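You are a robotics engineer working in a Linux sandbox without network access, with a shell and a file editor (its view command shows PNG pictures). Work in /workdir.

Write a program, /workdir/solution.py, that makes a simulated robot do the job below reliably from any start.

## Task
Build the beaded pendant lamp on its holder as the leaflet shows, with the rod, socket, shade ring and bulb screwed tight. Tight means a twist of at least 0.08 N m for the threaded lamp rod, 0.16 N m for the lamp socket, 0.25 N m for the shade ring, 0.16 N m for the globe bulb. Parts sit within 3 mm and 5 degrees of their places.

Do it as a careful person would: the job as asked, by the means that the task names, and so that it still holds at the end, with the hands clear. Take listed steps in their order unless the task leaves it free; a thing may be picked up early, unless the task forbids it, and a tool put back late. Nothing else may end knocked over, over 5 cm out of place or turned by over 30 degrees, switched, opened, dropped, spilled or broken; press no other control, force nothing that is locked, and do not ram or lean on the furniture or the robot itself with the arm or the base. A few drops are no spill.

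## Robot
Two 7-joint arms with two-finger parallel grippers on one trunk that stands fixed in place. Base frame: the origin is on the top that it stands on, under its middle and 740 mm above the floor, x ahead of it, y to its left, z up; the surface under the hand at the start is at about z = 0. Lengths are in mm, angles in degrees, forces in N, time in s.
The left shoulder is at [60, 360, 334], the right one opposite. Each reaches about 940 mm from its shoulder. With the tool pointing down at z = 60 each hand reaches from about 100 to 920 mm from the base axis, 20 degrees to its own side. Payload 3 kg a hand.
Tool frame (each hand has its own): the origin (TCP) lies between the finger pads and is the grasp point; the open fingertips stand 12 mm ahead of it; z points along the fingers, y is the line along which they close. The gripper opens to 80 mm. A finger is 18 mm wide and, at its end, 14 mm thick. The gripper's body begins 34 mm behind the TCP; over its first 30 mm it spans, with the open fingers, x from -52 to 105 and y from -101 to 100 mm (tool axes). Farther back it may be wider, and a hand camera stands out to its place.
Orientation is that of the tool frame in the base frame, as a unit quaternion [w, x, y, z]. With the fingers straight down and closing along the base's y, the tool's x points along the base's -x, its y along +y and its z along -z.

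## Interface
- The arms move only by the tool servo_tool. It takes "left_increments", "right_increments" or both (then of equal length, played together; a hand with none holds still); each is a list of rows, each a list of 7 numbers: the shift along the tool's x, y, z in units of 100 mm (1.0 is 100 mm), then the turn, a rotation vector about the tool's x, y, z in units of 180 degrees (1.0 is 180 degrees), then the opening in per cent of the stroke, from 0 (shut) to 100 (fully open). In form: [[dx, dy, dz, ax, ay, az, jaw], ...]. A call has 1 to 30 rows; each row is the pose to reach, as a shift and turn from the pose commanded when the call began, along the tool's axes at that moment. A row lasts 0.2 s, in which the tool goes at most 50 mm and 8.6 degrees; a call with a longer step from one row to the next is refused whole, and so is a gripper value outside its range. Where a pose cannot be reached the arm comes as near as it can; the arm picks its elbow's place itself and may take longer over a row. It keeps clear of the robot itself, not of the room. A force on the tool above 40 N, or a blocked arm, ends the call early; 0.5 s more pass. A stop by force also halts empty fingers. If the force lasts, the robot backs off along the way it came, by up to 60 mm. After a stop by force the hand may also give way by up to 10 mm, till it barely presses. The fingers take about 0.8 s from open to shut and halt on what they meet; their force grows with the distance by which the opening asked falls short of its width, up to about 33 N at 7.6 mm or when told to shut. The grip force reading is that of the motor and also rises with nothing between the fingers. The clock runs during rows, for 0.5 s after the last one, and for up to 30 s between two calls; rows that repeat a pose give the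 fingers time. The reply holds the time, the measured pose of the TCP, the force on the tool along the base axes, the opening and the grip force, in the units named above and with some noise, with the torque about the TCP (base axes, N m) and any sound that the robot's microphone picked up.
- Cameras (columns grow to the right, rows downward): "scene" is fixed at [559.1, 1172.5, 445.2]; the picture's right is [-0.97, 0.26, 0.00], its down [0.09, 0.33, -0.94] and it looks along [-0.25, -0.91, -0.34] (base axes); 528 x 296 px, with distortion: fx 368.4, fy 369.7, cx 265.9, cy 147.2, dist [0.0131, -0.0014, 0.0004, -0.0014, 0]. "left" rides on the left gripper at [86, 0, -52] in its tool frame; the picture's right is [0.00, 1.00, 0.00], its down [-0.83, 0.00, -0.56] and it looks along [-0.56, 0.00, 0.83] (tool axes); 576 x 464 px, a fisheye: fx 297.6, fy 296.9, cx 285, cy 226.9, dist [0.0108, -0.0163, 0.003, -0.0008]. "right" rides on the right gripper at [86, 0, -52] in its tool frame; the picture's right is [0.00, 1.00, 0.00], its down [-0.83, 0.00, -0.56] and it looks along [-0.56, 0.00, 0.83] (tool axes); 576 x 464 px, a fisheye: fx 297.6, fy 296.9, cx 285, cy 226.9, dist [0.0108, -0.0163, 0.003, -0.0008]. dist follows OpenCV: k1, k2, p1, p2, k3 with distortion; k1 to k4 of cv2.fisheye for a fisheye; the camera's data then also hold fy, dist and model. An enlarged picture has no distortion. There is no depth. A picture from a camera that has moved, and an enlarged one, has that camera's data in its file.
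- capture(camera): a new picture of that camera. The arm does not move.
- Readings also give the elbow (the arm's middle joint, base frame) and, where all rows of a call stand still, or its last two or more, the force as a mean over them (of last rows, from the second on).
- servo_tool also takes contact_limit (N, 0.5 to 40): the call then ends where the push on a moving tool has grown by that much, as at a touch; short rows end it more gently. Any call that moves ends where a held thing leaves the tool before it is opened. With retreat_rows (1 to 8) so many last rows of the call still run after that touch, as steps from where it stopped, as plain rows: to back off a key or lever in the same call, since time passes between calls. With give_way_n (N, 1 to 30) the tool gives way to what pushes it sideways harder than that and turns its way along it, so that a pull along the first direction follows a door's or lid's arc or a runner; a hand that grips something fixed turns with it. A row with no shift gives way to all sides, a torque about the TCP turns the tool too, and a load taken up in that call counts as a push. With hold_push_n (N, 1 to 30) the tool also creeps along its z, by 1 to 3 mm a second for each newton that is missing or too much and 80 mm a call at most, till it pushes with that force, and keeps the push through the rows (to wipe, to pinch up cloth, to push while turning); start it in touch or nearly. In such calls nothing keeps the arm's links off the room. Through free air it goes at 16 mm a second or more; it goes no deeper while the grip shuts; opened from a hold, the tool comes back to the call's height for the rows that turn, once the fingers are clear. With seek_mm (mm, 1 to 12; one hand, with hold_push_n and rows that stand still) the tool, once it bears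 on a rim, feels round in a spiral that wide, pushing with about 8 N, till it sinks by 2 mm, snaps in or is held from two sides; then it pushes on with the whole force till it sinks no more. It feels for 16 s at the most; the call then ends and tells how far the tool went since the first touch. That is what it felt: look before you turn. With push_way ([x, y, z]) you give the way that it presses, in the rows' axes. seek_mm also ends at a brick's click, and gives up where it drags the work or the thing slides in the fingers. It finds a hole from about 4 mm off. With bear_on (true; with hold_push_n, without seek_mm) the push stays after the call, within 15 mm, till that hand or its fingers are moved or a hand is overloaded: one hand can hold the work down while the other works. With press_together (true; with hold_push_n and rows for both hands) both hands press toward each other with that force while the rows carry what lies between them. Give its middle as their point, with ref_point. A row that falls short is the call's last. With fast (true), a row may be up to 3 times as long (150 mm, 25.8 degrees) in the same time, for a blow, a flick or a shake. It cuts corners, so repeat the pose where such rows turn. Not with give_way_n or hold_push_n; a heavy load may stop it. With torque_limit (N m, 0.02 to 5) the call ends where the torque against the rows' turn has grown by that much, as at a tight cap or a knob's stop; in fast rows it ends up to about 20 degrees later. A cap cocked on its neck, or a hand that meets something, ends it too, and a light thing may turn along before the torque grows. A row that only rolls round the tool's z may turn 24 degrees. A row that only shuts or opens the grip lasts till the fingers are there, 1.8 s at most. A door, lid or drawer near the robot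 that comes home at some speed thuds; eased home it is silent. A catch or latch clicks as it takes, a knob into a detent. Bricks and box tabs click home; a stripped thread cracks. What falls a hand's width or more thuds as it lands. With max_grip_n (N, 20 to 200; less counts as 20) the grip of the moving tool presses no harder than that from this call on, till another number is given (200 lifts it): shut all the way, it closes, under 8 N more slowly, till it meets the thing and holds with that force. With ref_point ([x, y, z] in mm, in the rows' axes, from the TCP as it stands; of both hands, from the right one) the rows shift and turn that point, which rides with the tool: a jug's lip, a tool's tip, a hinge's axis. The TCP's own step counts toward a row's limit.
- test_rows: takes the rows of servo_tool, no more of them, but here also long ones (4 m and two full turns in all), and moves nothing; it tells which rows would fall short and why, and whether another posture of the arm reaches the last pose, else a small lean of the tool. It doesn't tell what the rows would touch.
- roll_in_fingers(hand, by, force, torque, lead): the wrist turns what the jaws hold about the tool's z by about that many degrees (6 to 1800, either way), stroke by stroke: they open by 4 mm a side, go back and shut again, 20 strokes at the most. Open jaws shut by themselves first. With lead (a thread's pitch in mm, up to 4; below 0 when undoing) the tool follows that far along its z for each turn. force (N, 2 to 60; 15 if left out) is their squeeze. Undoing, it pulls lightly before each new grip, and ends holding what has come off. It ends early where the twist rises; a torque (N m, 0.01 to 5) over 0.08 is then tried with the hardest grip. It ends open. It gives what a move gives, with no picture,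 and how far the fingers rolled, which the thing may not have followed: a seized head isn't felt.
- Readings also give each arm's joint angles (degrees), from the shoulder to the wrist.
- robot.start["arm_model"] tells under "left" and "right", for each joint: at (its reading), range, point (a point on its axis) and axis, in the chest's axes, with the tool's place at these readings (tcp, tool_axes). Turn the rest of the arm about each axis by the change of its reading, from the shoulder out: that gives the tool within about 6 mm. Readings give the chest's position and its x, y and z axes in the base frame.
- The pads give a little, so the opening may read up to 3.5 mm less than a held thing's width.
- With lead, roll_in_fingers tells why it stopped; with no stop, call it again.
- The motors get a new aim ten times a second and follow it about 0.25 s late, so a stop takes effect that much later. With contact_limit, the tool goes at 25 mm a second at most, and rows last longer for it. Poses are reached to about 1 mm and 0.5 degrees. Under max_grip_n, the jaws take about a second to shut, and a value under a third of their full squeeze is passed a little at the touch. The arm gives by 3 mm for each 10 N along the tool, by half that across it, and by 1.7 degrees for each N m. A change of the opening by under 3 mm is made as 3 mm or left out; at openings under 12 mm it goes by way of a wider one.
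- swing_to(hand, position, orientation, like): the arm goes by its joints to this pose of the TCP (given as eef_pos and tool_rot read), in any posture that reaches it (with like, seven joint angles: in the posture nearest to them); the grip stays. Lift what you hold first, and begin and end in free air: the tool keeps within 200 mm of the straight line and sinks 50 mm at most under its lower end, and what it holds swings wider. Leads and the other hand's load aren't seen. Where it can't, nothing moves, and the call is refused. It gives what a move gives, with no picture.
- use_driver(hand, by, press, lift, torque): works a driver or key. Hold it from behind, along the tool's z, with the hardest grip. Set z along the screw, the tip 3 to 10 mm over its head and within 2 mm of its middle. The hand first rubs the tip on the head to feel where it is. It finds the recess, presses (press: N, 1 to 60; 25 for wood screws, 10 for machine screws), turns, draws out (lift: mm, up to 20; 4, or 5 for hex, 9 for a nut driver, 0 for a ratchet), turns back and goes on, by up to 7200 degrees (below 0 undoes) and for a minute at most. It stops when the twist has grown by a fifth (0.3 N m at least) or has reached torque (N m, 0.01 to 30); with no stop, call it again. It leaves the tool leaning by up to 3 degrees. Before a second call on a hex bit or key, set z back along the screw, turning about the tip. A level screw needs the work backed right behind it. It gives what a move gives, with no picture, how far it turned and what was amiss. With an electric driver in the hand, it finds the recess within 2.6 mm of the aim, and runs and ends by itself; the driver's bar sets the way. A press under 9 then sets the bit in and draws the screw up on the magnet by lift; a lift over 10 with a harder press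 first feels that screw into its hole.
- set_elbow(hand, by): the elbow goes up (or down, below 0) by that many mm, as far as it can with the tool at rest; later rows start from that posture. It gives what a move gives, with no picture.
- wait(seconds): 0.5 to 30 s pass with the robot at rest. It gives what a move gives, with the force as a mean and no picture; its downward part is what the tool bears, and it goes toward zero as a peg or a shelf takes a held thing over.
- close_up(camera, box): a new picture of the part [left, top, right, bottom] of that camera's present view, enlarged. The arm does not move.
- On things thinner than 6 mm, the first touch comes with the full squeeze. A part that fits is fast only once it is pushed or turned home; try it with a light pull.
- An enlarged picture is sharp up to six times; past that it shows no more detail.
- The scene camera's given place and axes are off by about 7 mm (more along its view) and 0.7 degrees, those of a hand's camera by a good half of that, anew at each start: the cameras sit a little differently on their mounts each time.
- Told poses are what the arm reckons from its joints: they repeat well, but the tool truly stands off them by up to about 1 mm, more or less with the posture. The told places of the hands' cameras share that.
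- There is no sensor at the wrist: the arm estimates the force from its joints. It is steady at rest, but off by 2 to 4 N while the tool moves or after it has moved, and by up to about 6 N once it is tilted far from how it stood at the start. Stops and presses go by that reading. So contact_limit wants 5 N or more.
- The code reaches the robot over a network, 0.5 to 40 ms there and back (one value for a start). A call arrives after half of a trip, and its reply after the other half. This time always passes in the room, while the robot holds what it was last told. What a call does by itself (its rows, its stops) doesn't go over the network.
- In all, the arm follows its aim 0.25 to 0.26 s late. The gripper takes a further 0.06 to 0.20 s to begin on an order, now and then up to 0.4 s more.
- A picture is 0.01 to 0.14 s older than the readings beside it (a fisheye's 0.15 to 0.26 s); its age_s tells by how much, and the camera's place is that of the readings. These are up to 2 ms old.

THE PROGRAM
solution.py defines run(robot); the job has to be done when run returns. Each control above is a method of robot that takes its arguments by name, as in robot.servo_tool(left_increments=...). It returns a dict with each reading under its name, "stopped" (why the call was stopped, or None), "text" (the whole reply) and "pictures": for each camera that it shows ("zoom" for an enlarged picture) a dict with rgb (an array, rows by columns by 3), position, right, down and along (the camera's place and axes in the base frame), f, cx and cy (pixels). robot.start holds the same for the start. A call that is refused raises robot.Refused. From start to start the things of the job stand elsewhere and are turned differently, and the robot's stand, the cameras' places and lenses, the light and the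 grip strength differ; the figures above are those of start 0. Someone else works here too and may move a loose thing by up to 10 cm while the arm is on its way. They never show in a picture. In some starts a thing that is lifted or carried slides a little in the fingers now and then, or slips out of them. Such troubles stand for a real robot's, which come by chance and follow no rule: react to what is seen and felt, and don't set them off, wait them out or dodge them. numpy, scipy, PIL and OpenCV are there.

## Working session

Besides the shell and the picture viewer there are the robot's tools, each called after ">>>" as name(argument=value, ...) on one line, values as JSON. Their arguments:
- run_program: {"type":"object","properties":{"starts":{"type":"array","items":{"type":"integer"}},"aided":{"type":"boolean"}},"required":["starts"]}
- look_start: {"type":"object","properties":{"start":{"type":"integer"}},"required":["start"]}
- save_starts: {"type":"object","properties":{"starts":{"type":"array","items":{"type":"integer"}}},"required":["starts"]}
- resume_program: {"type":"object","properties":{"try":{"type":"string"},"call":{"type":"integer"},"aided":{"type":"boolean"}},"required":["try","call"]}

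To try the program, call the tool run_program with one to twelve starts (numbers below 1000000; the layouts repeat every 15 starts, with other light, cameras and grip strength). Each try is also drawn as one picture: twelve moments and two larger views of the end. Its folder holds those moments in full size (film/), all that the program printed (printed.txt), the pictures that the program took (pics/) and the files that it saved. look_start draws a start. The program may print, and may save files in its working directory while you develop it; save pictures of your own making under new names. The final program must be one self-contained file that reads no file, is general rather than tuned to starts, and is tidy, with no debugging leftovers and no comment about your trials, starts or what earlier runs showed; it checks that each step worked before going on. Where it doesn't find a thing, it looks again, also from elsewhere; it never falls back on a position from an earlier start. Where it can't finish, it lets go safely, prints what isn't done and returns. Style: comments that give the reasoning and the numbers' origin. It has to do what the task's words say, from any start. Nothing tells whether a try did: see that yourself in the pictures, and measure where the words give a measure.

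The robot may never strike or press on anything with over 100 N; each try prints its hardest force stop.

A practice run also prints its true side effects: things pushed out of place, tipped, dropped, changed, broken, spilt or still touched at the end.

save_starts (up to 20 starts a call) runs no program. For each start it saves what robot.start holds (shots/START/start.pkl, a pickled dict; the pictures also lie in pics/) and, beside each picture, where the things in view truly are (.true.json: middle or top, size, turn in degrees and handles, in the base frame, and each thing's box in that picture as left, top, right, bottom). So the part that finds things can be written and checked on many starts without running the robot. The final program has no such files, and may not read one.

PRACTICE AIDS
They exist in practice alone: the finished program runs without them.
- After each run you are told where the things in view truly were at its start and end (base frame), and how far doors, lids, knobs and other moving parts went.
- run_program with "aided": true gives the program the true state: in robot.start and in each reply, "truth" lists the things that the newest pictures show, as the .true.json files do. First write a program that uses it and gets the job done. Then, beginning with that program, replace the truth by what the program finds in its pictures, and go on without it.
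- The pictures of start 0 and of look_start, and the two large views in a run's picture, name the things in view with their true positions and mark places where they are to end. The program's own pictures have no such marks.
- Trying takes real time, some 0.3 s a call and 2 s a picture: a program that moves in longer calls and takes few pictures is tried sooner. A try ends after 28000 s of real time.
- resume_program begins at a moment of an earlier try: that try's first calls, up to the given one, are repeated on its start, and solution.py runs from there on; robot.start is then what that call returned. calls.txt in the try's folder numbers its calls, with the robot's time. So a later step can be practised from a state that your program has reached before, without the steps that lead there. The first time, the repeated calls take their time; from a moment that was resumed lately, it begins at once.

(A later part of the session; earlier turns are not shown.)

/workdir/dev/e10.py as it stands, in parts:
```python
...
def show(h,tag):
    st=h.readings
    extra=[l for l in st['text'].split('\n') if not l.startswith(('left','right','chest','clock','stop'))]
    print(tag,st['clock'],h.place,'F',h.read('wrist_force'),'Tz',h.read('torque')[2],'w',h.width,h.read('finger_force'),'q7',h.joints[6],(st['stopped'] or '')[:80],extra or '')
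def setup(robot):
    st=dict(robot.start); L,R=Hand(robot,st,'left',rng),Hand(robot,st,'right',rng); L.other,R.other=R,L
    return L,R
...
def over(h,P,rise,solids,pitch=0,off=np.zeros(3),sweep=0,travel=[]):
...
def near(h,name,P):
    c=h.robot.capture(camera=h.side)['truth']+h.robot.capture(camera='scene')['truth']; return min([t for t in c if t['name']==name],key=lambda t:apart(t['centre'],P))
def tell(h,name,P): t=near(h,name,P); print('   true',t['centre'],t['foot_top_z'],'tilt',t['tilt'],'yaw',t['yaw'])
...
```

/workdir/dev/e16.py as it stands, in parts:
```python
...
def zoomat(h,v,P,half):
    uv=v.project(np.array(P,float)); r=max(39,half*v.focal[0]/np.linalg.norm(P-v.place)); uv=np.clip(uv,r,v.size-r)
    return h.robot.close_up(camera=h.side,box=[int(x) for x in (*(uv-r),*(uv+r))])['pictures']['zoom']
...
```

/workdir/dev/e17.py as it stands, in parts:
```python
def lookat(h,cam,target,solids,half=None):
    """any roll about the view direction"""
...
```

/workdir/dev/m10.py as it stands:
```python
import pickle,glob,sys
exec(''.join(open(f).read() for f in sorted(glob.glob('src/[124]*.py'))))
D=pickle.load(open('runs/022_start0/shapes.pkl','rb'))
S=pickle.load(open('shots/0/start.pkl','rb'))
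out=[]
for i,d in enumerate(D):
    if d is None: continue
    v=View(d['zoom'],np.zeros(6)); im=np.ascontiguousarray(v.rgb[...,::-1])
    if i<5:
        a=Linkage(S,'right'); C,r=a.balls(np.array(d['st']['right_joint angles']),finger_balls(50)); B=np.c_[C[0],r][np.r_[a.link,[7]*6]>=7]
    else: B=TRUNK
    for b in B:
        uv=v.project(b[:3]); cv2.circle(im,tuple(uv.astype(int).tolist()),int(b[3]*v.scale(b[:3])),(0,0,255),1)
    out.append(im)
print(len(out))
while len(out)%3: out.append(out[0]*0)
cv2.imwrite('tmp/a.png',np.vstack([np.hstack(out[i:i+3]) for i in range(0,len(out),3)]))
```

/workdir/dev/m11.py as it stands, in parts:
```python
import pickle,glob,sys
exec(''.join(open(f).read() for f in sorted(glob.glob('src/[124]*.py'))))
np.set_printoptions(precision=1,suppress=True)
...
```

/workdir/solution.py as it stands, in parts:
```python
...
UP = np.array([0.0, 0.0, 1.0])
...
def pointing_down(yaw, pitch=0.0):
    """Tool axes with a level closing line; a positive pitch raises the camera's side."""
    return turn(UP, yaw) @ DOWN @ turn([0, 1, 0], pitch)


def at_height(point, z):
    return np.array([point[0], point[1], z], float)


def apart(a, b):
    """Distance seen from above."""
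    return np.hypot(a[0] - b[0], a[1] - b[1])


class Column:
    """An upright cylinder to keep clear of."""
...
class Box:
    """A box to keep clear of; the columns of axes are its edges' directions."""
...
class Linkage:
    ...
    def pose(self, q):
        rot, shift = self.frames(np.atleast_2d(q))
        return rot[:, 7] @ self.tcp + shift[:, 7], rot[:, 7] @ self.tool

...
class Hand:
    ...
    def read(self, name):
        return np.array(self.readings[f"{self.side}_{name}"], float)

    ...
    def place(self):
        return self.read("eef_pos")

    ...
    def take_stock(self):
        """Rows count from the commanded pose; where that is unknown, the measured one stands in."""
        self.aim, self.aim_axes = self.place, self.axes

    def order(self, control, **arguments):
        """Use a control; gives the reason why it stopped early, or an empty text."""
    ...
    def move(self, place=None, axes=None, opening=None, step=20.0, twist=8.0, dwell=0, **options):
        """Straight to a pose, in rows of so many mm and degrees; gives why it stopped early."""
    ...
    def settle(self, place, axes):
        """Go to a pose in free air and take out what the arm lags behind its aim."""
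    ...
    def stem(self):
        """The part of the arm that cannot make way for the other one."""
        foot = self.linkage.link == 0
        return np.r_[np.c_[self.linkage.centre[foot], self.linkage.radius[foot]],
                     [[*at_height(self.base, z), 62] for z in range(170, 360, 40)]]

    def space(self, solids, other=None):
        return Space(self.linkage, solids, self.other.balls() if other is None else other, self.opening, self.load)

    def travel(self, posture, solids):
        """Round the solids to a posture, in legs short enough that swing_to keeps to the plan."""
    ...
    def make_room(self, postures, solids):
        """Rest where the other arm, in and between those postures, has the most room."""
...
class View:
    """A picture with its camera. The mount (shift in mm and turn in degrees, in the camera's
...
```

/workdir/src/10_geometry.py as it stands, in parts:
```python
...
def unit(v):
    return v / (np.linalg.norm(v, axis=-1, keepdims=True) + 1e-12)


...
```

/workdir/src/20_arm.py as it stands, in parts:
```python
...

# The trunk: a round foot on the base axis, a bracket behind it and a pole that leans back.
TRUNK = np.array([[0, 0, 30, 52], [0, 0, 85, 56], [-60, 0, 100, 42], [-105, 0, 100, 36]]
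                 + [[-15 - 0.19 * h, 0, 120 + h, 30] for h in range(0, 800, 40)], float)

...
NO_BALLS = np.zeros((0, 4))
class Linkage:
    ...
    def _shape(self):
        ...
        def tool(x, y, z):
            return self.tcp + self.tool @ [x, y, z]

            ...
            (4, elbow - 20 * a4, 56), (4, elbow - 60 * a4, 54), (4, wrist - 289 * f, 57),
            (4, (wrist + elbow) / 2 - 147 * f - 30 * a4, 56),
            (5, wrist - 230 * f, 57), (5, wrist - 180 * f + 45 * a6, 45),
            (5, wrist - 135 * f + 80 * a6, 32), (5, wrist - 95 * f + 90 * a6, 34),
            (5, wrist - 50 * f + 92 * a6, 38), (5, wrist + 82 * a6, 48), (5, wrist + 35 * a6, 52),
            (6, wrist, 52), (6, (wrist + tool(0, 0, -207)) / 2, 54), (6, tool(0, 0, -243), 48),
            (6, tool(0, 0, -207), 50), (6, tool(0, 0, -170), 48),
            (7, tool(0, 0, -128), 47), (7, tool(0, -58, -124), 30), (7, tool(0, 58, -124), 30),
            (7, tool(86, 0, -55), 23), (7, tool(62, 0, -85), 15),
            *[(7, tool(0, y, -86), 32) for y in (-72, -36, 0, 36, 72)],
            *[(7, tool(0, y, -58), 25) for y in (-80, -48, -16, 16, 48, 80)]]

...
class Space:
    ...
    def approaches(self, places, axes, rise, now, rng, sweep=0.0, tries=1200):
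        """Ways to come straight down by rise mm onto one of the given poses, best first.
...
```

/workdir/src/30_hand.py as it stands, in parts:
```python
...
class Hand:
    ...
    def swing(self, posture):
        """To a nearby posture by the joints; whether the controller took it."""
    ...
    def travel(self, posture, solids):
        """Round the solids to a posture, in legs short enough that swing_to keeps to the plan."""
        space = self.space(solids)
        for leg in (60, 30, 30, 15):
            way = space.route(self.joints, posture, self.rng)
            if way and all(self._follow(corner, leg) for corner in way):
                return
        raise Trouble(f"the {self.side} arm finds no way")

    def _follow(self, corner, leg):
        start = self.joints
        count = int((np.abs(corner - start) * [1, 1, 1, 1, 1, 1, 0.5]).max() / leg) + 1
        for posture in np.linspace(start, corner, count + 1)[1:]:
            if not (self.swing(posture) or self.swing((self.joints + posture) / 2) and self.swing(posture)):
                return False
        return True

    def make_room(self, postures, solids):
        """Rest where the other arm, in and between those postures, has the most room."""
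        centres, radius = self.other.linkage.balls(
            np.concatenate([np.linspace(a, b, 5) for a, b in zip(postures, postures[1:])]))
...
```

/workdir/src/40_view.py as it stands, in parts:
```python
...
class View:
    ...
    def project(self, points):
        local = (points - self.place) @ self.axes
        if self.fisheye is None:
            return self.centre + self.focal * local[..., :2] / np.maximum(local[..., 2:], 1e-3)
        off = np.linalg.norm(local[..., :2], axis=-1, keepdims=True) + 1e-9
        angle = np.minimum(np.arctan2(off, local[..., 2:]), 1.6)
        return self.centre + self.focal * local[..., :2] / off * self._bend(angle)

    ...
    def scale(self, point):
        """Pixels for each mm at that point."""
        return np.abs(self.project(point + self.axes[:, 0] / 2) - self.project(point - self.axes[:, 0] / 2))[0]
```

View /workdir/tmp/a.png

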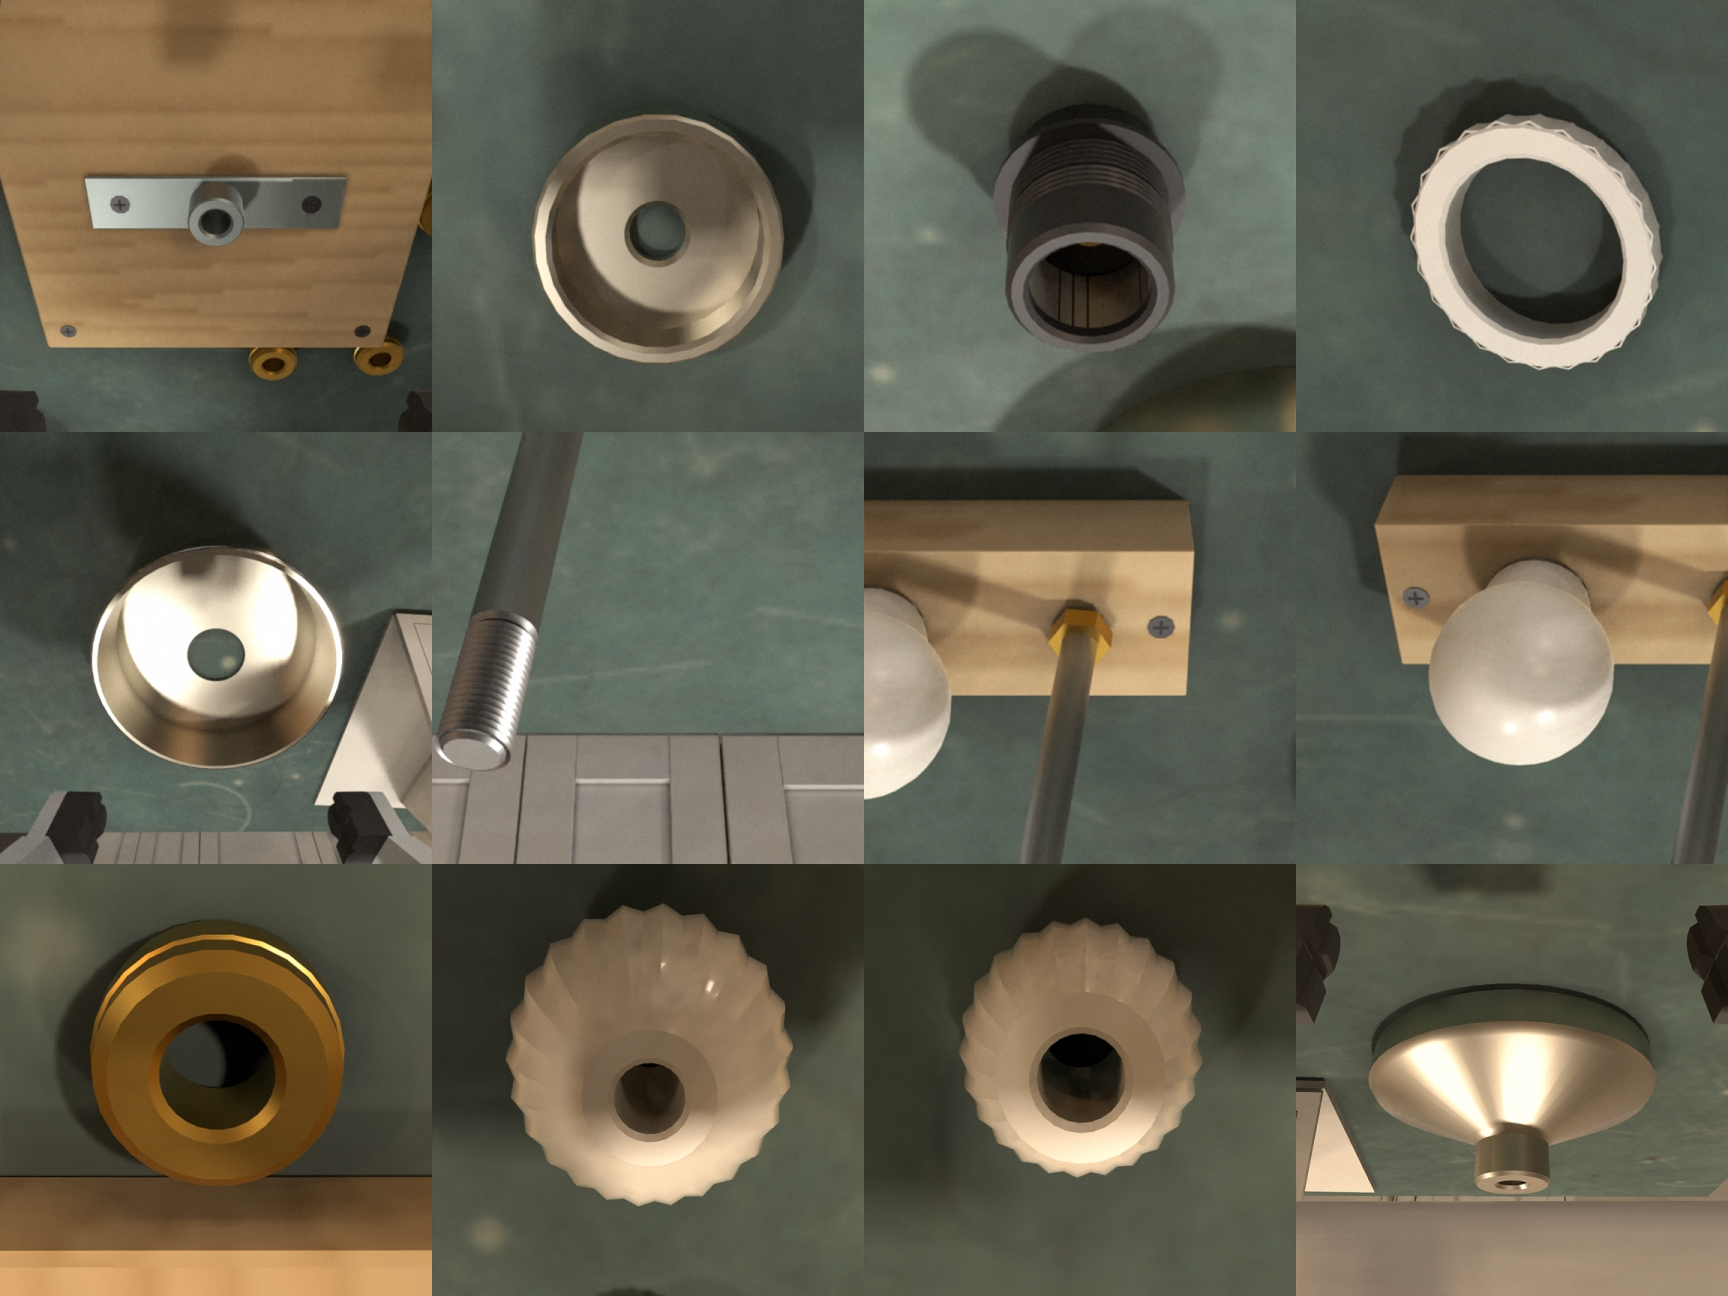

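```bash
cd /workdir; python - <<'E'
s=open('src/20_arm.py').read()
s=s.replace("""# The trunk: a round foot on the base axis, a bracket behind it and a pole that leans back.
TRUNK = np.array([[0, 0, 30, 52], [0, 0, 85, 56], [-60, 0, 100, 42], [-105, 0, 100, 36]]
                 + [[-15 - 0.19 * h, 0, 120 + h, 30] for h in range(0, 800, 40)], float)""",
"""# The trunk as balls (x, y, z, radius): a round foot on the base axis, a plate across it
# and a pole that leans back.
TRUNK = np.array([[0, 0, 25, 56], [0, 0, 75, 48], [52, 0, 100, 34], [-45, 0, 102, 32], [-80, 0, 106, 36]]
                 + [[-15 - 0.19 * h, 0, 120 + h, 30] for h in range(0, 800, 40)], float)""")
s=s.replace("""(7, tool(86, 0, -55), 23), (7, tool(62, 0, -85), 15),""","""(7, tool(86, 0, -55), 23), (7, tool(62, 0, -85), 15),
            *[(7, tool(-40, y, z), 18) for y in (-10, 10) for z in (-47, -70)],""")
open('src/20_arm.py','w').write(s)
E
python dev/m10.py; python - <<'E'
import cv2
a=cv2.imread('/workdir/tmp/a.png'); cv2.imwrite('/workdir/tmp/a.png',cv2.resize(np.vstack([a[576:]]) if 0 else a[576:],None,fx=.7,fy=.7,interpolation=cv2.INTER_AREA))
E
cat > dev/e20.py <<'E'
def run(robot):
    L,R=setup(robot); out=[]
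    def rec(h,tag,name,P,half):
        h.order('wait',seconds=0.5); c=robot.capture(camera=h.side); pic=c['pictures'][h.side]; v=View(pic,np.zeros(6))
        r=min(half*v.focal[0]/np.linalg.norm(P-v.place),200)
        out.append(dict(tag=tag,name=name,side=h.side,full=pic,zoom=zoomat(h,v,np.array(P,float),r*np.linalg.norm(P-v.place)/v.focal[0]),truth=c['truth'],P=np.array(P),st={k:x for k,x in h.readings.items() if k not in('pictures','truth')}))
    def side(h,name,P,half,solids):
        o=h.other; s=1 if o is L else -1
        for d in ((0,280*s,0),(100,280*s,0),(0,350*s,0),(150,200*s,0)):
            r=lookat(o,P+d,P,solids,half)
            if r: r.update(tag='side',name=name,P=P); out.append(r); return
    LAMP=Column(B,8,216); BULB=Column((400,-372),26,82); SHADE=Column((485,-155),70,40); ROD=Column((400,-314),8,208)
    SLAB=Box([400,0,0],np.eye(3),[3000,3000,2*60])
    def pick(h,name,P,zg,w,hgt,extra,off=np.zeros(3),pitch=0,rise=70,z0=0):
        h.load=NO_BALLS; h.move(opening=w+16)
        for k in range(4):
            a=over(h,[P[0],P[1],zg],rise,[LEAF,BOARD]+extra,pitch,off); G=a.place
            t=near(h,name,P)
            if apart(t['centre'],P)>1.5: print('MOVED',t); P=t['centre']; continue
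            rec(h,'last',name,np.array([P[0],P[1],z0+hgt/2]),max(hgt,w,2*off[1])*0.6+15)
            h.move(G+[0,0,10]); h.move(G,step=5,contact_limit=8); h.move(opening=0,dwell=2)
            try: h.move(G+[0,0,rise],step=15); return
            except Trouble: h.move(opening=w+16); t=near(h,name,P); print('LOST',t); P=t['centre']; rec(h,'lost',name,np.array(P),60); assert t['tilt']<9
    def bring(h,name,zg,w,hgt,top,off=np.zeros(3),sweep=0,pitch=0):
        a=over(h,B+[0,0,top+zg],25,[LEAF,BOARD],pitch,off,sweep=sweep,travel=[LAMP]); G=h.aim.copy()
        cam=h.aim+h.aim_axes@[86,0,-52]; sh=(B-cam)*[1,1,0]; h.move(G+sh)
        rec(h,'target',name,B+[0,0,top-5],35); C=h.aim+h.aim_axes@off+[0,0,hgt/2-zg]
        rec(h,'held',name,C,max(hgt,w,2*off[1])*0.6+8)
        side(h,name,C,max(hgt,w,2*off[1],120*(name=='pendant canopy'))*0.6+8,[LEAF,SLAB,LAMP]+[Column(C,75,C[2]+30,C[2]-hgt/2)])
        h.other.make_room([h.joints,a.above,a.there],[LEAF,SLAB,LAMP]); h.settle(G,a.axes); return a
    def thread(h,name,P,zg,w,hgt,low,seat,load=NO_BALLS,extra=[],rise=70,pitch=0):
        pick(h,name,P,zg,w,hgt,extra+[LAMP],rise=rise,pitch=pitch)
        h.load=np.array([[0,0,zg-hgt/2,max(w,hgt)/2]]) if not len(load) else load
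        bring(h,name,zg,w,hgt,216,pitch=pitch)
        h.move(B+[0,0,216+zg+3])
        if h.move(B+[0,0,low],step=4,contact_limit=8): show(h,'stuck'); h.move(hold_push_n=8,seek_mm=5)
        h.move(opening=w+14,dwell=3); h.load=NO_BALLS
        h.move(B+[0,0,260]); rec(h,'after',name,B+[0,0,seat+hgt/2],max(w,hgt)*.6+15)
    def screw(h,name,torque,lead,zc,half):
        h.move(opening=h.width+10,dwell=3); tell(h,name,B)
        for i in range(5):
            st=h.order('roll_in_fingers',hand=h.side,by=1800,force=20,torque=torque,lead=lead); show(h,'roll')
            if st: assert 'twist' in st; break
        h.take_stock(); h.opening=h.width; h.load=NO_BALLS; tell(h,name,B)
        R.move(R.place+60*UP); rec(h,'after',name,B+[0,0,zc],half)
    for h in (L,R): h.move(at_height(h.place,max(390,h.place[2])),opening=80)
    for h in (L,R):
        for yaw in (0,60,120,180,240,300):
            A=pointing_down(np.array([yaw-5.,yaw,yaw+5])); Ps=B+[0,0,150]-A@[-20,0,0]
            a=h.space([LEAF,SLAB,ROD],h.other.stem()).approaches(Ps,A,0,h.joints,rng)
            if a and a[0].cost<45: h.other.make_room([h.joints,a[0].above],[LEAF,SLAB,ROD]); h.travel(a[0].above,[LEAF,SLAB,ROD]); rec(h,'cal','holder',B+[0,0,18],125)
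    pick(R,'threaded lamp rod',(400,-314),195,14,194,[BULB],z0=14,rise=50)
    R.load=np.array([[0,0,z,9.] for z in range(20,180,20)]); LAMP=BOARD
    bring(R,'threaded lamp rod',181,10,194,43,sweep=80)
    R.move(B+[0,0,220]); rec(R,'foot','threaded lamp rod',B+[0,0,38],30); R.move(B+[0,0,208],step=2,contact_limit=6); show(R,'touch'); R.load=NO_BALLS
    screw(R,'threaded lamp rod',0.14,1.0,119,110)
    LAMP=Column(B,8,216)
    thread(L,'pendant canopy',(461,463),41.5,27,40,190,18,np.array([[35*np.cos(a),35*np.sin(a),27,27] for a in np.arange(0,6.2,.78)]))
    ex=[Column(B,62,40),Column(B,27,200)]
    thread(L,'brass collar',(280,111),13.5,24,12,190,58,extra=ex)
    thread(L,'large ribbed bead',(317,320),21,51,42,190,70,extra=ex)
    thread(L,'brass collar',(365,99),13.5,24,12,190,112,extra=ex+[Column((369,45),12,12)])
    thread(L,'medium ribbed bead',(179,451),17.5,42,35,190,124,extra=ex,rise=45,pitch=-10)
    thread(L,'brass collar',(369,45),13.5,24,12,190,159,extra=ex)
    thread(L,'small ribbed bead',(400,319),14,34,28,188,171,extra=ex)
    pickle.dump(out,open('data.pkl','wb'))
    thread(R,'socket cup',(168,-124),15.5,47,14,215,199,extra=ex,pitch=-15)
    pick(R,'lamp socket',(347,-213),40,37,48,ex+[BULB,SHADE,LAMP]); R.load=np.array([[0,0,20,30.]])
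    bring(R,'lamp socket',40,37,48,216,sweep=85)
    R.move(B+[0,0,216+40+3]); R.move(B+[0,0,238],step=2,contact_limit=6); show(R,'touch')
    screw(R,'lamp socket',0.3,1.0,228,45); pickle.dump(out,open('data.pkl','wb'))
    LAMP=Column(B,25,252); off=np.array([0,68.5,0])
    pick(R,'drum shade',(485,-155),31,10,40,ex+[BULB,LAMP],off=off)
    R.load=np.array([[50*np.cos(a),68.5+50*np.sin(a),11,27] for a in np.arange(0,6.2,.52)])
    a=bring(R,'drum shade',31,10,40,252,off)
    R.move(a.place+[0,0,3]); R.move(a.place+[0,0,-45],step=3,contact_limit=6); show(R,'touch')
    R.move(opening=22,dwell=3); R.load=NO_BALLS; R.move(R.place+60*UP); rec(R,'after','drum shade',B+[0,0,239],95)
    LAMP=Column(B,72,262)
    pick(R,'shade ring',(230,-287),13.5,52,13,ex+[BULB,LAMP]); R.load=np.array([[0,0,7,28.]])
    bring(R,'shade ring',13.5,52,13,252,sweep=85)
    R.move(B+[0,0,252+13.5+3]); R.move(B+[0,0,230],step=2,contact_limit=6); show(R,'touch')
    screw(R,'shade ring',0.4,2,229,45); pickle.dump(out,open('data.pkl','wb'))
    pick(R,'globe bulb',(400,-372),58,48,76,ex+[LAMP],z0=6); R.load=np.array([[0,0,0,26.],[0,0,38,18]])
    bring(R,'globe bulb',52,48,76,252,sweep=85)
    R.move(B+[0,0,252+52+3]); R.move(B+[0,0,270],step=2,contact_limit=6); show(R,'touch')
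    screw(R,'globe bulb',0.3,3.6,270,60); pickle.dump(out,open('data.pkl','wb'))
    side(R,'lamp',B+[0,0,160],170,[LEAF,SLAB,LAMP]); pickle.dump(out,open('data.pkl','wb'))
E
python - <<'E'
s=open('/workdir/dev/e16.py').read().split('def run')[0]+open('/workdir/dev/e17.py').read().split('_old=run')[0]
open('/workdir/dev/e21.py','w').write(s)
E
cat src/[1234]*.py dev/e10.py dev/e21.py dev/e20.py > solution.py
```

```text
9
```

>>> run_program(starts=[28], aided=true)

```text
start 28: the program crashed; ended at 564 s after 532 calls; force stops 0; side effects: none; picture: runs/026_start28/film.png
truly, at the start (base frame, mm): pendant canopy middle [461.0, 463.0, 20.0], turned -77.0 degrees; brass collar middle [369.0, 45.0, 6.0], turned -95.0 degrees; large ribbed bead middle [317.0, 320.0, 21.0], turned -80.0 degrees; brass collar middle [280.0, 111.0, 6.0], turned -58.0 degrees; medium ribbed bead middle [179.0, 451.0, 18.0], turned -86.0 degrees; brass collar middle [365.0, 99.0, 6.0], turned -90.0 degrees; small ribbed bead middle [400.0, 319.0, 14.0], turned -92.0 degrees; socket cup middle [168.0, -124.0, 7.0], turned -85.0 degrees; drum shade middle [485.0, -155.0, 20.0], turned -79.0 degrees; threaded lamp rod middle [400.0, -314.0, 111.0], turned -90.0 degrees; lamp socket middle [347.0, -213.0, 24.0], turned -62.0 degrees; shade ring middle [230.0, -287.0, 7.0], turned -78.0 degrees; globe bulb middle [400.0, -372.0, 44.0], turned -90.0 degrees; leaflet middle [564.0, 159.0, 133.0], turned -93.0 degrees
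truly, at the end (base frame, mm): pendant canopy middle [367.0, 453.0, 20.0], turned -76.0 degrees; brass collar middle [271.0, 15.0, 147.0], turned -85.0 degrees; large ribbed bead middle [270.0, 16.0, 73.0], turned -10.0 degrees; brass collar middle [270.0, 15.0, 46.0], turned -39.0 degrees; medium ribbed bead middle [270.0, 14.0, 124.0], turned -157.0 degrees; brass collar middle [270.0, 15.0, 100.0], turned -60.0 degrees; small ribbed bead middle [269.0, 15.0, 167.0], turned -147.0 degrees; socket cup middle [270.0, 16.0, 188.0], turned -134.0 degrees; drum shade middle [485.0, -155.0, 20.0], turned -79.0 degrees; threaded lamp rod middle [270.0, 15.0, 119.0], turned 1.0 degrees; lamp socket middle [347.0, -213.0, 24.0], turned -62.0 degrees; shade ring middle [230.0, -287.0, 7.0], turned -78.0 degrees; globe bulb middle [400.0, -372.0, 44.0], turned -90.0 degrees; leaflet middle [564.0, 159.0, 133.0], turned -93.0 degrees
69.8  14.9 202.6] F [-2.   0.7 -2.2] Tz 0.03 w 17.6 0.1 q7 33.2 the twist at the wrist rose to the torque asked for ['fingers rolled: 64.0', 'strokes: 3']
   true [270.0, 15.0, 119.0] [22.0, 216.0] tilt 0 yaw 1.0
stuck 278.5 [270.8  13.5 227.8] F [ 0.9 -0.1  0.1] Tz -0.05 w 0.0 25.4 q7 -121.9 stopped in row 11 (left hand): the force on the tool changed by as much as was a 
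the right arm finds no way [ -43.2   22.6   99.   168.5  -53.2   41.6 -172.6] [ -41.1   26.6   90.7  165.6  -48.6   48.2 -164.1]
the right arm finds no way [ -81.7   44.4   91.   163.4  -72.9   47.1 -164.7] [ -80.6   42.9   93.1  161.8  -69.4   48.5 -164.1]
the right arm finds no way [ -81.9   41.6   91.5  163.6  -71.1   44.6 -165.6] [ -80.6   42.9   93.1  161.8  -69.4   48.5 -164.1]
the right arm finds no way [ -82.    40.2   91.8  163.8  -70.1   43.3 -166.1] [ -80.6   42.9   93.1  161.8  -69.4   48.5 -164.1]
the right arm finds no way [ -82.4   36.9   92.6  164.1  -67.7   40.4 -167.4] [ -80.6   42.9   93.1  161.8  -69.4   48.5 -164.1]
the right arm finds no way [ -81.5   50.7   90.   163.   -76.6   52.7 -173. ] [ -80.6   42.9   93.1  161.8  -69.4   48.5 -164.1]
the right arm finds no way [ -82.    40.3   91.8  163.8  -70.2   43.4 -156.1] [ -80.6   42.9   93.1  161.8  -69.4   48.5 -164.1]
the right arm finds no way [ -81.5   49.8   90.1  163.1  -76.1   51.9 -153.2] [ -80.6   42.9   93.1  161.8  -69.4   48.5 -164.1]
the right arm finds no way [ -82.6   35.6   93.   164.2  -66.7   39.3 -158. ] [ -80.6   42.9   93.1  161.8  -69.4   48.5 -164.1]
the right arm finds no way [ -81.4   55.    89.5  162.8  -78.8   56.7 -152.1] [ -80.6   42.9   93.1  161.8  -69.4   48.5 -164.1]
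the right arm finds no way [ -83.5   30.8   94.7  164.8  -62.5   35.1 -170.6] [ -80.6   42.9   93.1  161.8  -69.4   48.5 -164.1]
Traceback (most recent call last):
  File "solution.py", line 640, in run
    pick(R,'lamp socket',(347,-213),40,37,48,ex+[BULB,SHADE,LAMP]); R.load=np.array([[0,0,20,30.]])
    ~~~~^^^^^^^^^^^^^^^^^^^^^^^^^^^^^^^^^^^^^^^^^^^^^^^^^^^^^^^^^^
  File "solution.py", line 589, in pick
    a=over(h,[P[0],P[1],zg],rise,[LEAF,BOARD]+extra,pitch,off); G=a.place
                                                                  ^^^^^^^
AttributeError: 'NoneType' object has no attribute 'place'
```

View /workdir/tmp/a.png

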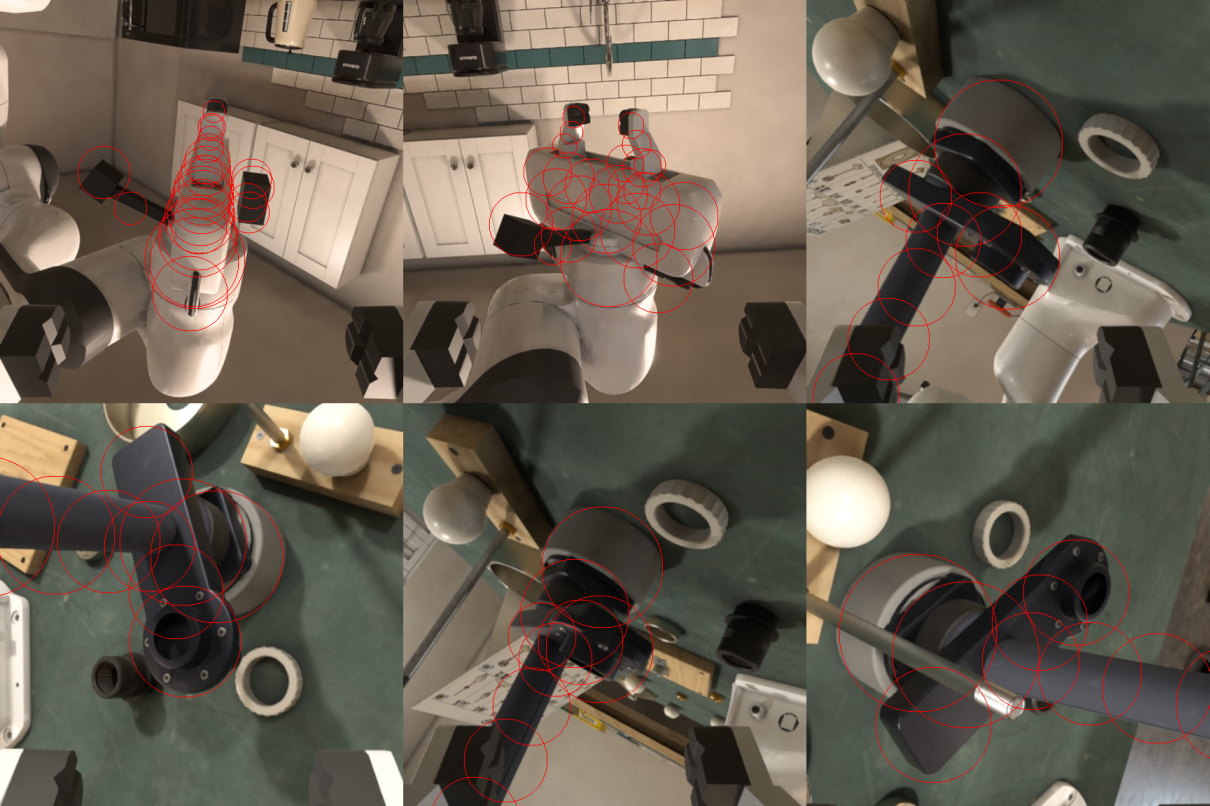

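```bash
cd /workdir
python - <<'E'
s=open('src/30_hand.py').read()
s=s.replace("""            if not (self.swing(posture) or self.swing((self.joints + posture) / 2) and self.swing(posture)):
                return False
        return True
""","""            if not (self.swing(posture) or self.swing((self.joints + posture) / 2) and self.swing(posture)):
                # swing_to shuns tightly folded postures; plain rows take the arm out of them.
                step = (posture - self.joints) * min(1, 15 / np.abs(posture - self.joints).max())
                self.move(*(value[0] for value in self.linkage.pose(self.joints + step)), contact_limit=15)
                return False
        return True
""")
s=s.replace("for leg in (60, 30, 30, 15):","for leg in (60, 30, 30, 30, 15, 15, 15, 15):")
open('src/30_hand.py','w').write(s)
s=open('dev/e20.py').read()
import re
L=[l for l in s.split('\n') if not (l.startswith("    thread(L,") and 'canopy' not in l)]
s='\n'.join(L).replace("for yaw in (0,60,120,180,240,300)","for yaw in ()").replace("    pickle.dump(out,open('data.pkl','wb'))\n    thread(R,'socket cup',(168,-124),15.5,47,14,215,199","    thread(R,'socket cup',(168,-124),15.5,47,14,190,58")
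s=s.replace("h.move(opening=0,dwell=2)\n            try","h.move(opening=0,dwell=2)\n            if h.width<1: h.move(opening=w+16); h.move(G+[0,0,rise]); P=near(h,name,P)['centre']; print('MISSED',P); continue\n            try")
s=s.replace("((0,280*s,0),(100,280*s,0),(0,350*s,0),(150,200*s,0))","((130,280*s,0),(100,250*s,0),(50,350*s,0),(150,200*s,0))")
open('dev/e22.py','w').write(s)
E
cat src/[1234]*.py dev/e10.py dev/e21.py dev/e22.py > solution.py
```

```text
(no output)
```

>>> run_program(starts=[28], aided=true)

```text
start 28: the program ran to its end; ended at 686 s after 316 calls; force stops 0; side effects: none; picture: runs/027_start28/film.png
truly, at the start (base frame, mm): pendant canopy middle [461.0, 463.0, 20.0], turned -77.0 degrees; brass collar middle [369.0, 45.0, 6.0], turned -95.0 degrees; large ribbed bead middle [317.0, 320.0, 21.0], turned -80.0 degrees; brass collar middle [280.0, 111.0, 6.0], turned -58.0 degrees; medium ribbed bead middle [179.0, 451.0, 18.0], turned -86.0 degrees; brass collar middle [365.0, 99.0, 6.0], turned -90.0 degrees; small ribbed bead middle [400.0, 319.0, 14.0], turned -92.0 degrees; socket cup middle [168.0, -124.0, 7.0], turned -85.0 degrees; drum shade middle [485.0, -155.0, 20.0], turned -79.0 degrees; threaded lamp rod middle [400.0, -314.0, 111.0], turned -90.0 degrees; lamp socket middle [347.0, -213.0, 24.0], turned -62.0 degrees; shade ring middle [230.0, -287.0, 7.0], turned -78.0 degrees; globe bulb middle [400.0, -372.0, 44.0], turned -90.0 degrees; leaflet middle [564.0, 159.0, 133.0], turned -93.0 degrees
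truly, at the end (base frame, mm): pendant canopy middle [270.0, 16.0, 38.0], turned -156.0 degrees; brass collar middle [369.0, 45.0, 6.0], turned -95.0 degrees; large ribbed bead middle [317.0, 320.0, 21.0], turned -80.0 degrees; brass collar middle [280.0, 111.0, 6.0], turned -58.0 degrees; medium ribbed bead middle [179.0, 451.0, 18.0], turned -86.0 degrees; brass collar middle [365.0, 99.0, 6.0], turned -90.0 degrees; small ribbed bead middle [400.0, 319.0, 14.0], turned -92.0 degrees; socket cup middle [270.0, 15.0, 65.0], turned 166.0 degrees; drum shade middle [270.0, 14.0, 239.0], turned -38.0 degrees; threaded lamp rod middle [270.0, 15.0, 119.0], turned -27.0 degrees; lamp socket middle [270.0, 15.0, 228.0], turned -21.0 degrees; shade ring middle [270.0, 15.0, 229.0], turned 109.0 degrees; globe bulb middle [270.0, 15.0, 268.0], turned -171.0 degrees; leaflet middle [564.0, 159.0, 133.0], turned -93.0 degrees
touch 31.9 [270.   14.5 209.2] F [-2.   2.4 -0.7] Tz 0.15 w 9.5 36.3 q7 10.5 stopped in row 6 (right hand): the force on the tool changed by as much as was a 
   true [270.0, 15.0, 125.0] [28.0, 221.0] tilt 0 yaw -25.0
roll 92.9 [270.4  14.5 206. ] F [-0.6  2.7 -1.7] Tz -0.02 w 17.6 0.0 q7 97.7  ['fingers rolled: 990.0', 'strokes: 7']
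roll 161.7 [270.1  14.7 202. ] F [-0.9  1.6 -0.6] Tz -0.23 w 17.6 0.0 q7 98.9  ['fingers rolled: 1080.0', 'strokes: 7']
roll 183.6 [269.6  14.6 201.5] F [-2.1  2.4 -1.4] Tz 0.1 w 16.5 0.1 q7 10.1 the twist at the wrist rose to the torque asked for ['fingers rolled: 64.0', 'strokes: 3']
   true [270.0, 15.0, 119.0] [22.0, 216.0] tilt 0 yaw -28.0
touch 295.1 [270.   14.3 247.6] F [-2.4  5.3 -2. ] Tz 0.23 w 37.2 36.4 q7 27.1 stopped in row 7 (right hand): the force on the tool changed by as much as was a 
   true [270.0, 15.0, 232.0] [208.0, 256.0] tilt 0 yaw -22.0
roll 361.6 [269.6  15.2 244.7] F [-1.5  1.9 -0.5] Tz 0.24 w 57.2 0.0 q7 92.5  ['fingers rolled: 980.0', 'strokes: 6']
roll 410.8 [270.2  15.2 243.5] F [-0.9  1.7 -2.3] Tz 0.03 w 57.2 0.0 q7 -30.4 the twist at the wrist rose to the torque asked for ['fingers rolled: 461.0', 'strokes: 5']
   true [270.0, 15.0, 228.0] [204.0, 252.0] tilt 0 yaw -22.0
touch 442.9 [338.2   3.5 250. ] F [-0.1  3.3 -0.9] Tz -0.02 w 2.2 36.3 q7 -29.4 stopped in row 14 (right hand): the force on the tool changed by as much as was  
touch 483.0 [270.   14.5 242.1] F [-1.1  1.1 -1. ] Tz -0.11 w 51.0 35.9 q7 -11.3 stopped in row 15 (right hand): the force on the tool changed by as much as was  
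   true [270.0, 15.0, 235.0] [228.0, 241.0] tilt 0 yaw 112.0
roll 548.1 [269.8  15.1 235.5] F [ 0.3  1.1 -2.9] Tz 0.15 w 65.3 0.1 q7 118.8  ['fingers rolled: 1030.0', 'strokes: 7']
roll 572.3 [269.5  14.6 235. ] F [-1.3 -0.4 -1.8] Tz -0.03 w 66.0 0.0 q7 45.6 the twist at the wrist rose to the torque asked for ['fingers rolled: 85.0', 'strokes: 3']
   true [270.0, 15.0, 229.0] [222.0, 235.0] tilt 0 yaw 109.0
touch 603.2 [270.3  15.3 292. ] F [ 2.2  4.7 -3.4] Tz 0.0 w 45.5 35.8 q7 10.4 stopped in row 9 (right hand): the force on the tool changed by as much as was a 
   true [270.0, 15.0, 277.0] [239.0, 316.0] tilt 0 yaw 9.0
roll 681.0 [270.1  14.8 282.6] F [-1.1  3.2 -1.3] Tz 0.07 w 69.3 0.2 q7 -40.3 the twist at the wrist rose to the torque asked for ['fingers rolled: 886.0', 'strokes: 8']
   true [270.0, 15.0, 268.0] [230.0, 307.0] tilt 0 yaw -171.0
```

```bash
cd /workdir; cat > dev/m12.py <<'E'
import pickle,glob,sys
exec(''.join(open(f).read() for f in sorted(glob.glob('src/[124]*.py'))))
D=pickle.load(open('runs/026_start28/data.pkl','rb')); D=[d for d in D if d['name']!='pendant canopy']+[d for d in pickle.load(open('runs/027_start28/data.pkl','rb')) if 'rod' not in d['name']]
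pickle.dump(D,open('tmp/data28.pkl','wb'))
out=[]; done=set()
for d in D:
    if d['tag']!='side' or d['name'] in done: continue
    done.add(d['name'])
    out.append(np.ascontiguousarray(d['zoom']['rgb'][...,::-1])); v=View(d['zoom'],np.zeros(6)); P=d['P']
    s=unit(np.cross(UP,v.place-P)); half=270/v.scale(P); k=432/(2*half)
    g=(np.arange(432)-215.5)/k; uv=v.project(P+g[None,:,None]*s-g[:,None,None]*UP).astype(np.float32)
    im=cv2.remap(out[-1],uv[...,0],uv[...,1],cv2.INTER_LINEAR); im=(255*(im/255.)**0.7).astype(np.uint8)
    cv2.putText(im,f"{d['name']} {k:.2f}px/mm",(3,14),0,0.5,(0,255,255),1); out[-1]=im
while len(out)%4: out.append(out[0]*0)
cv2.imwrite('tmp/a.png',np.vstack([np.hstack(out[i:i+4]) for i in range(0,len(out),4)]))
E
python dev/m12.py
```

```text
(no output)
```

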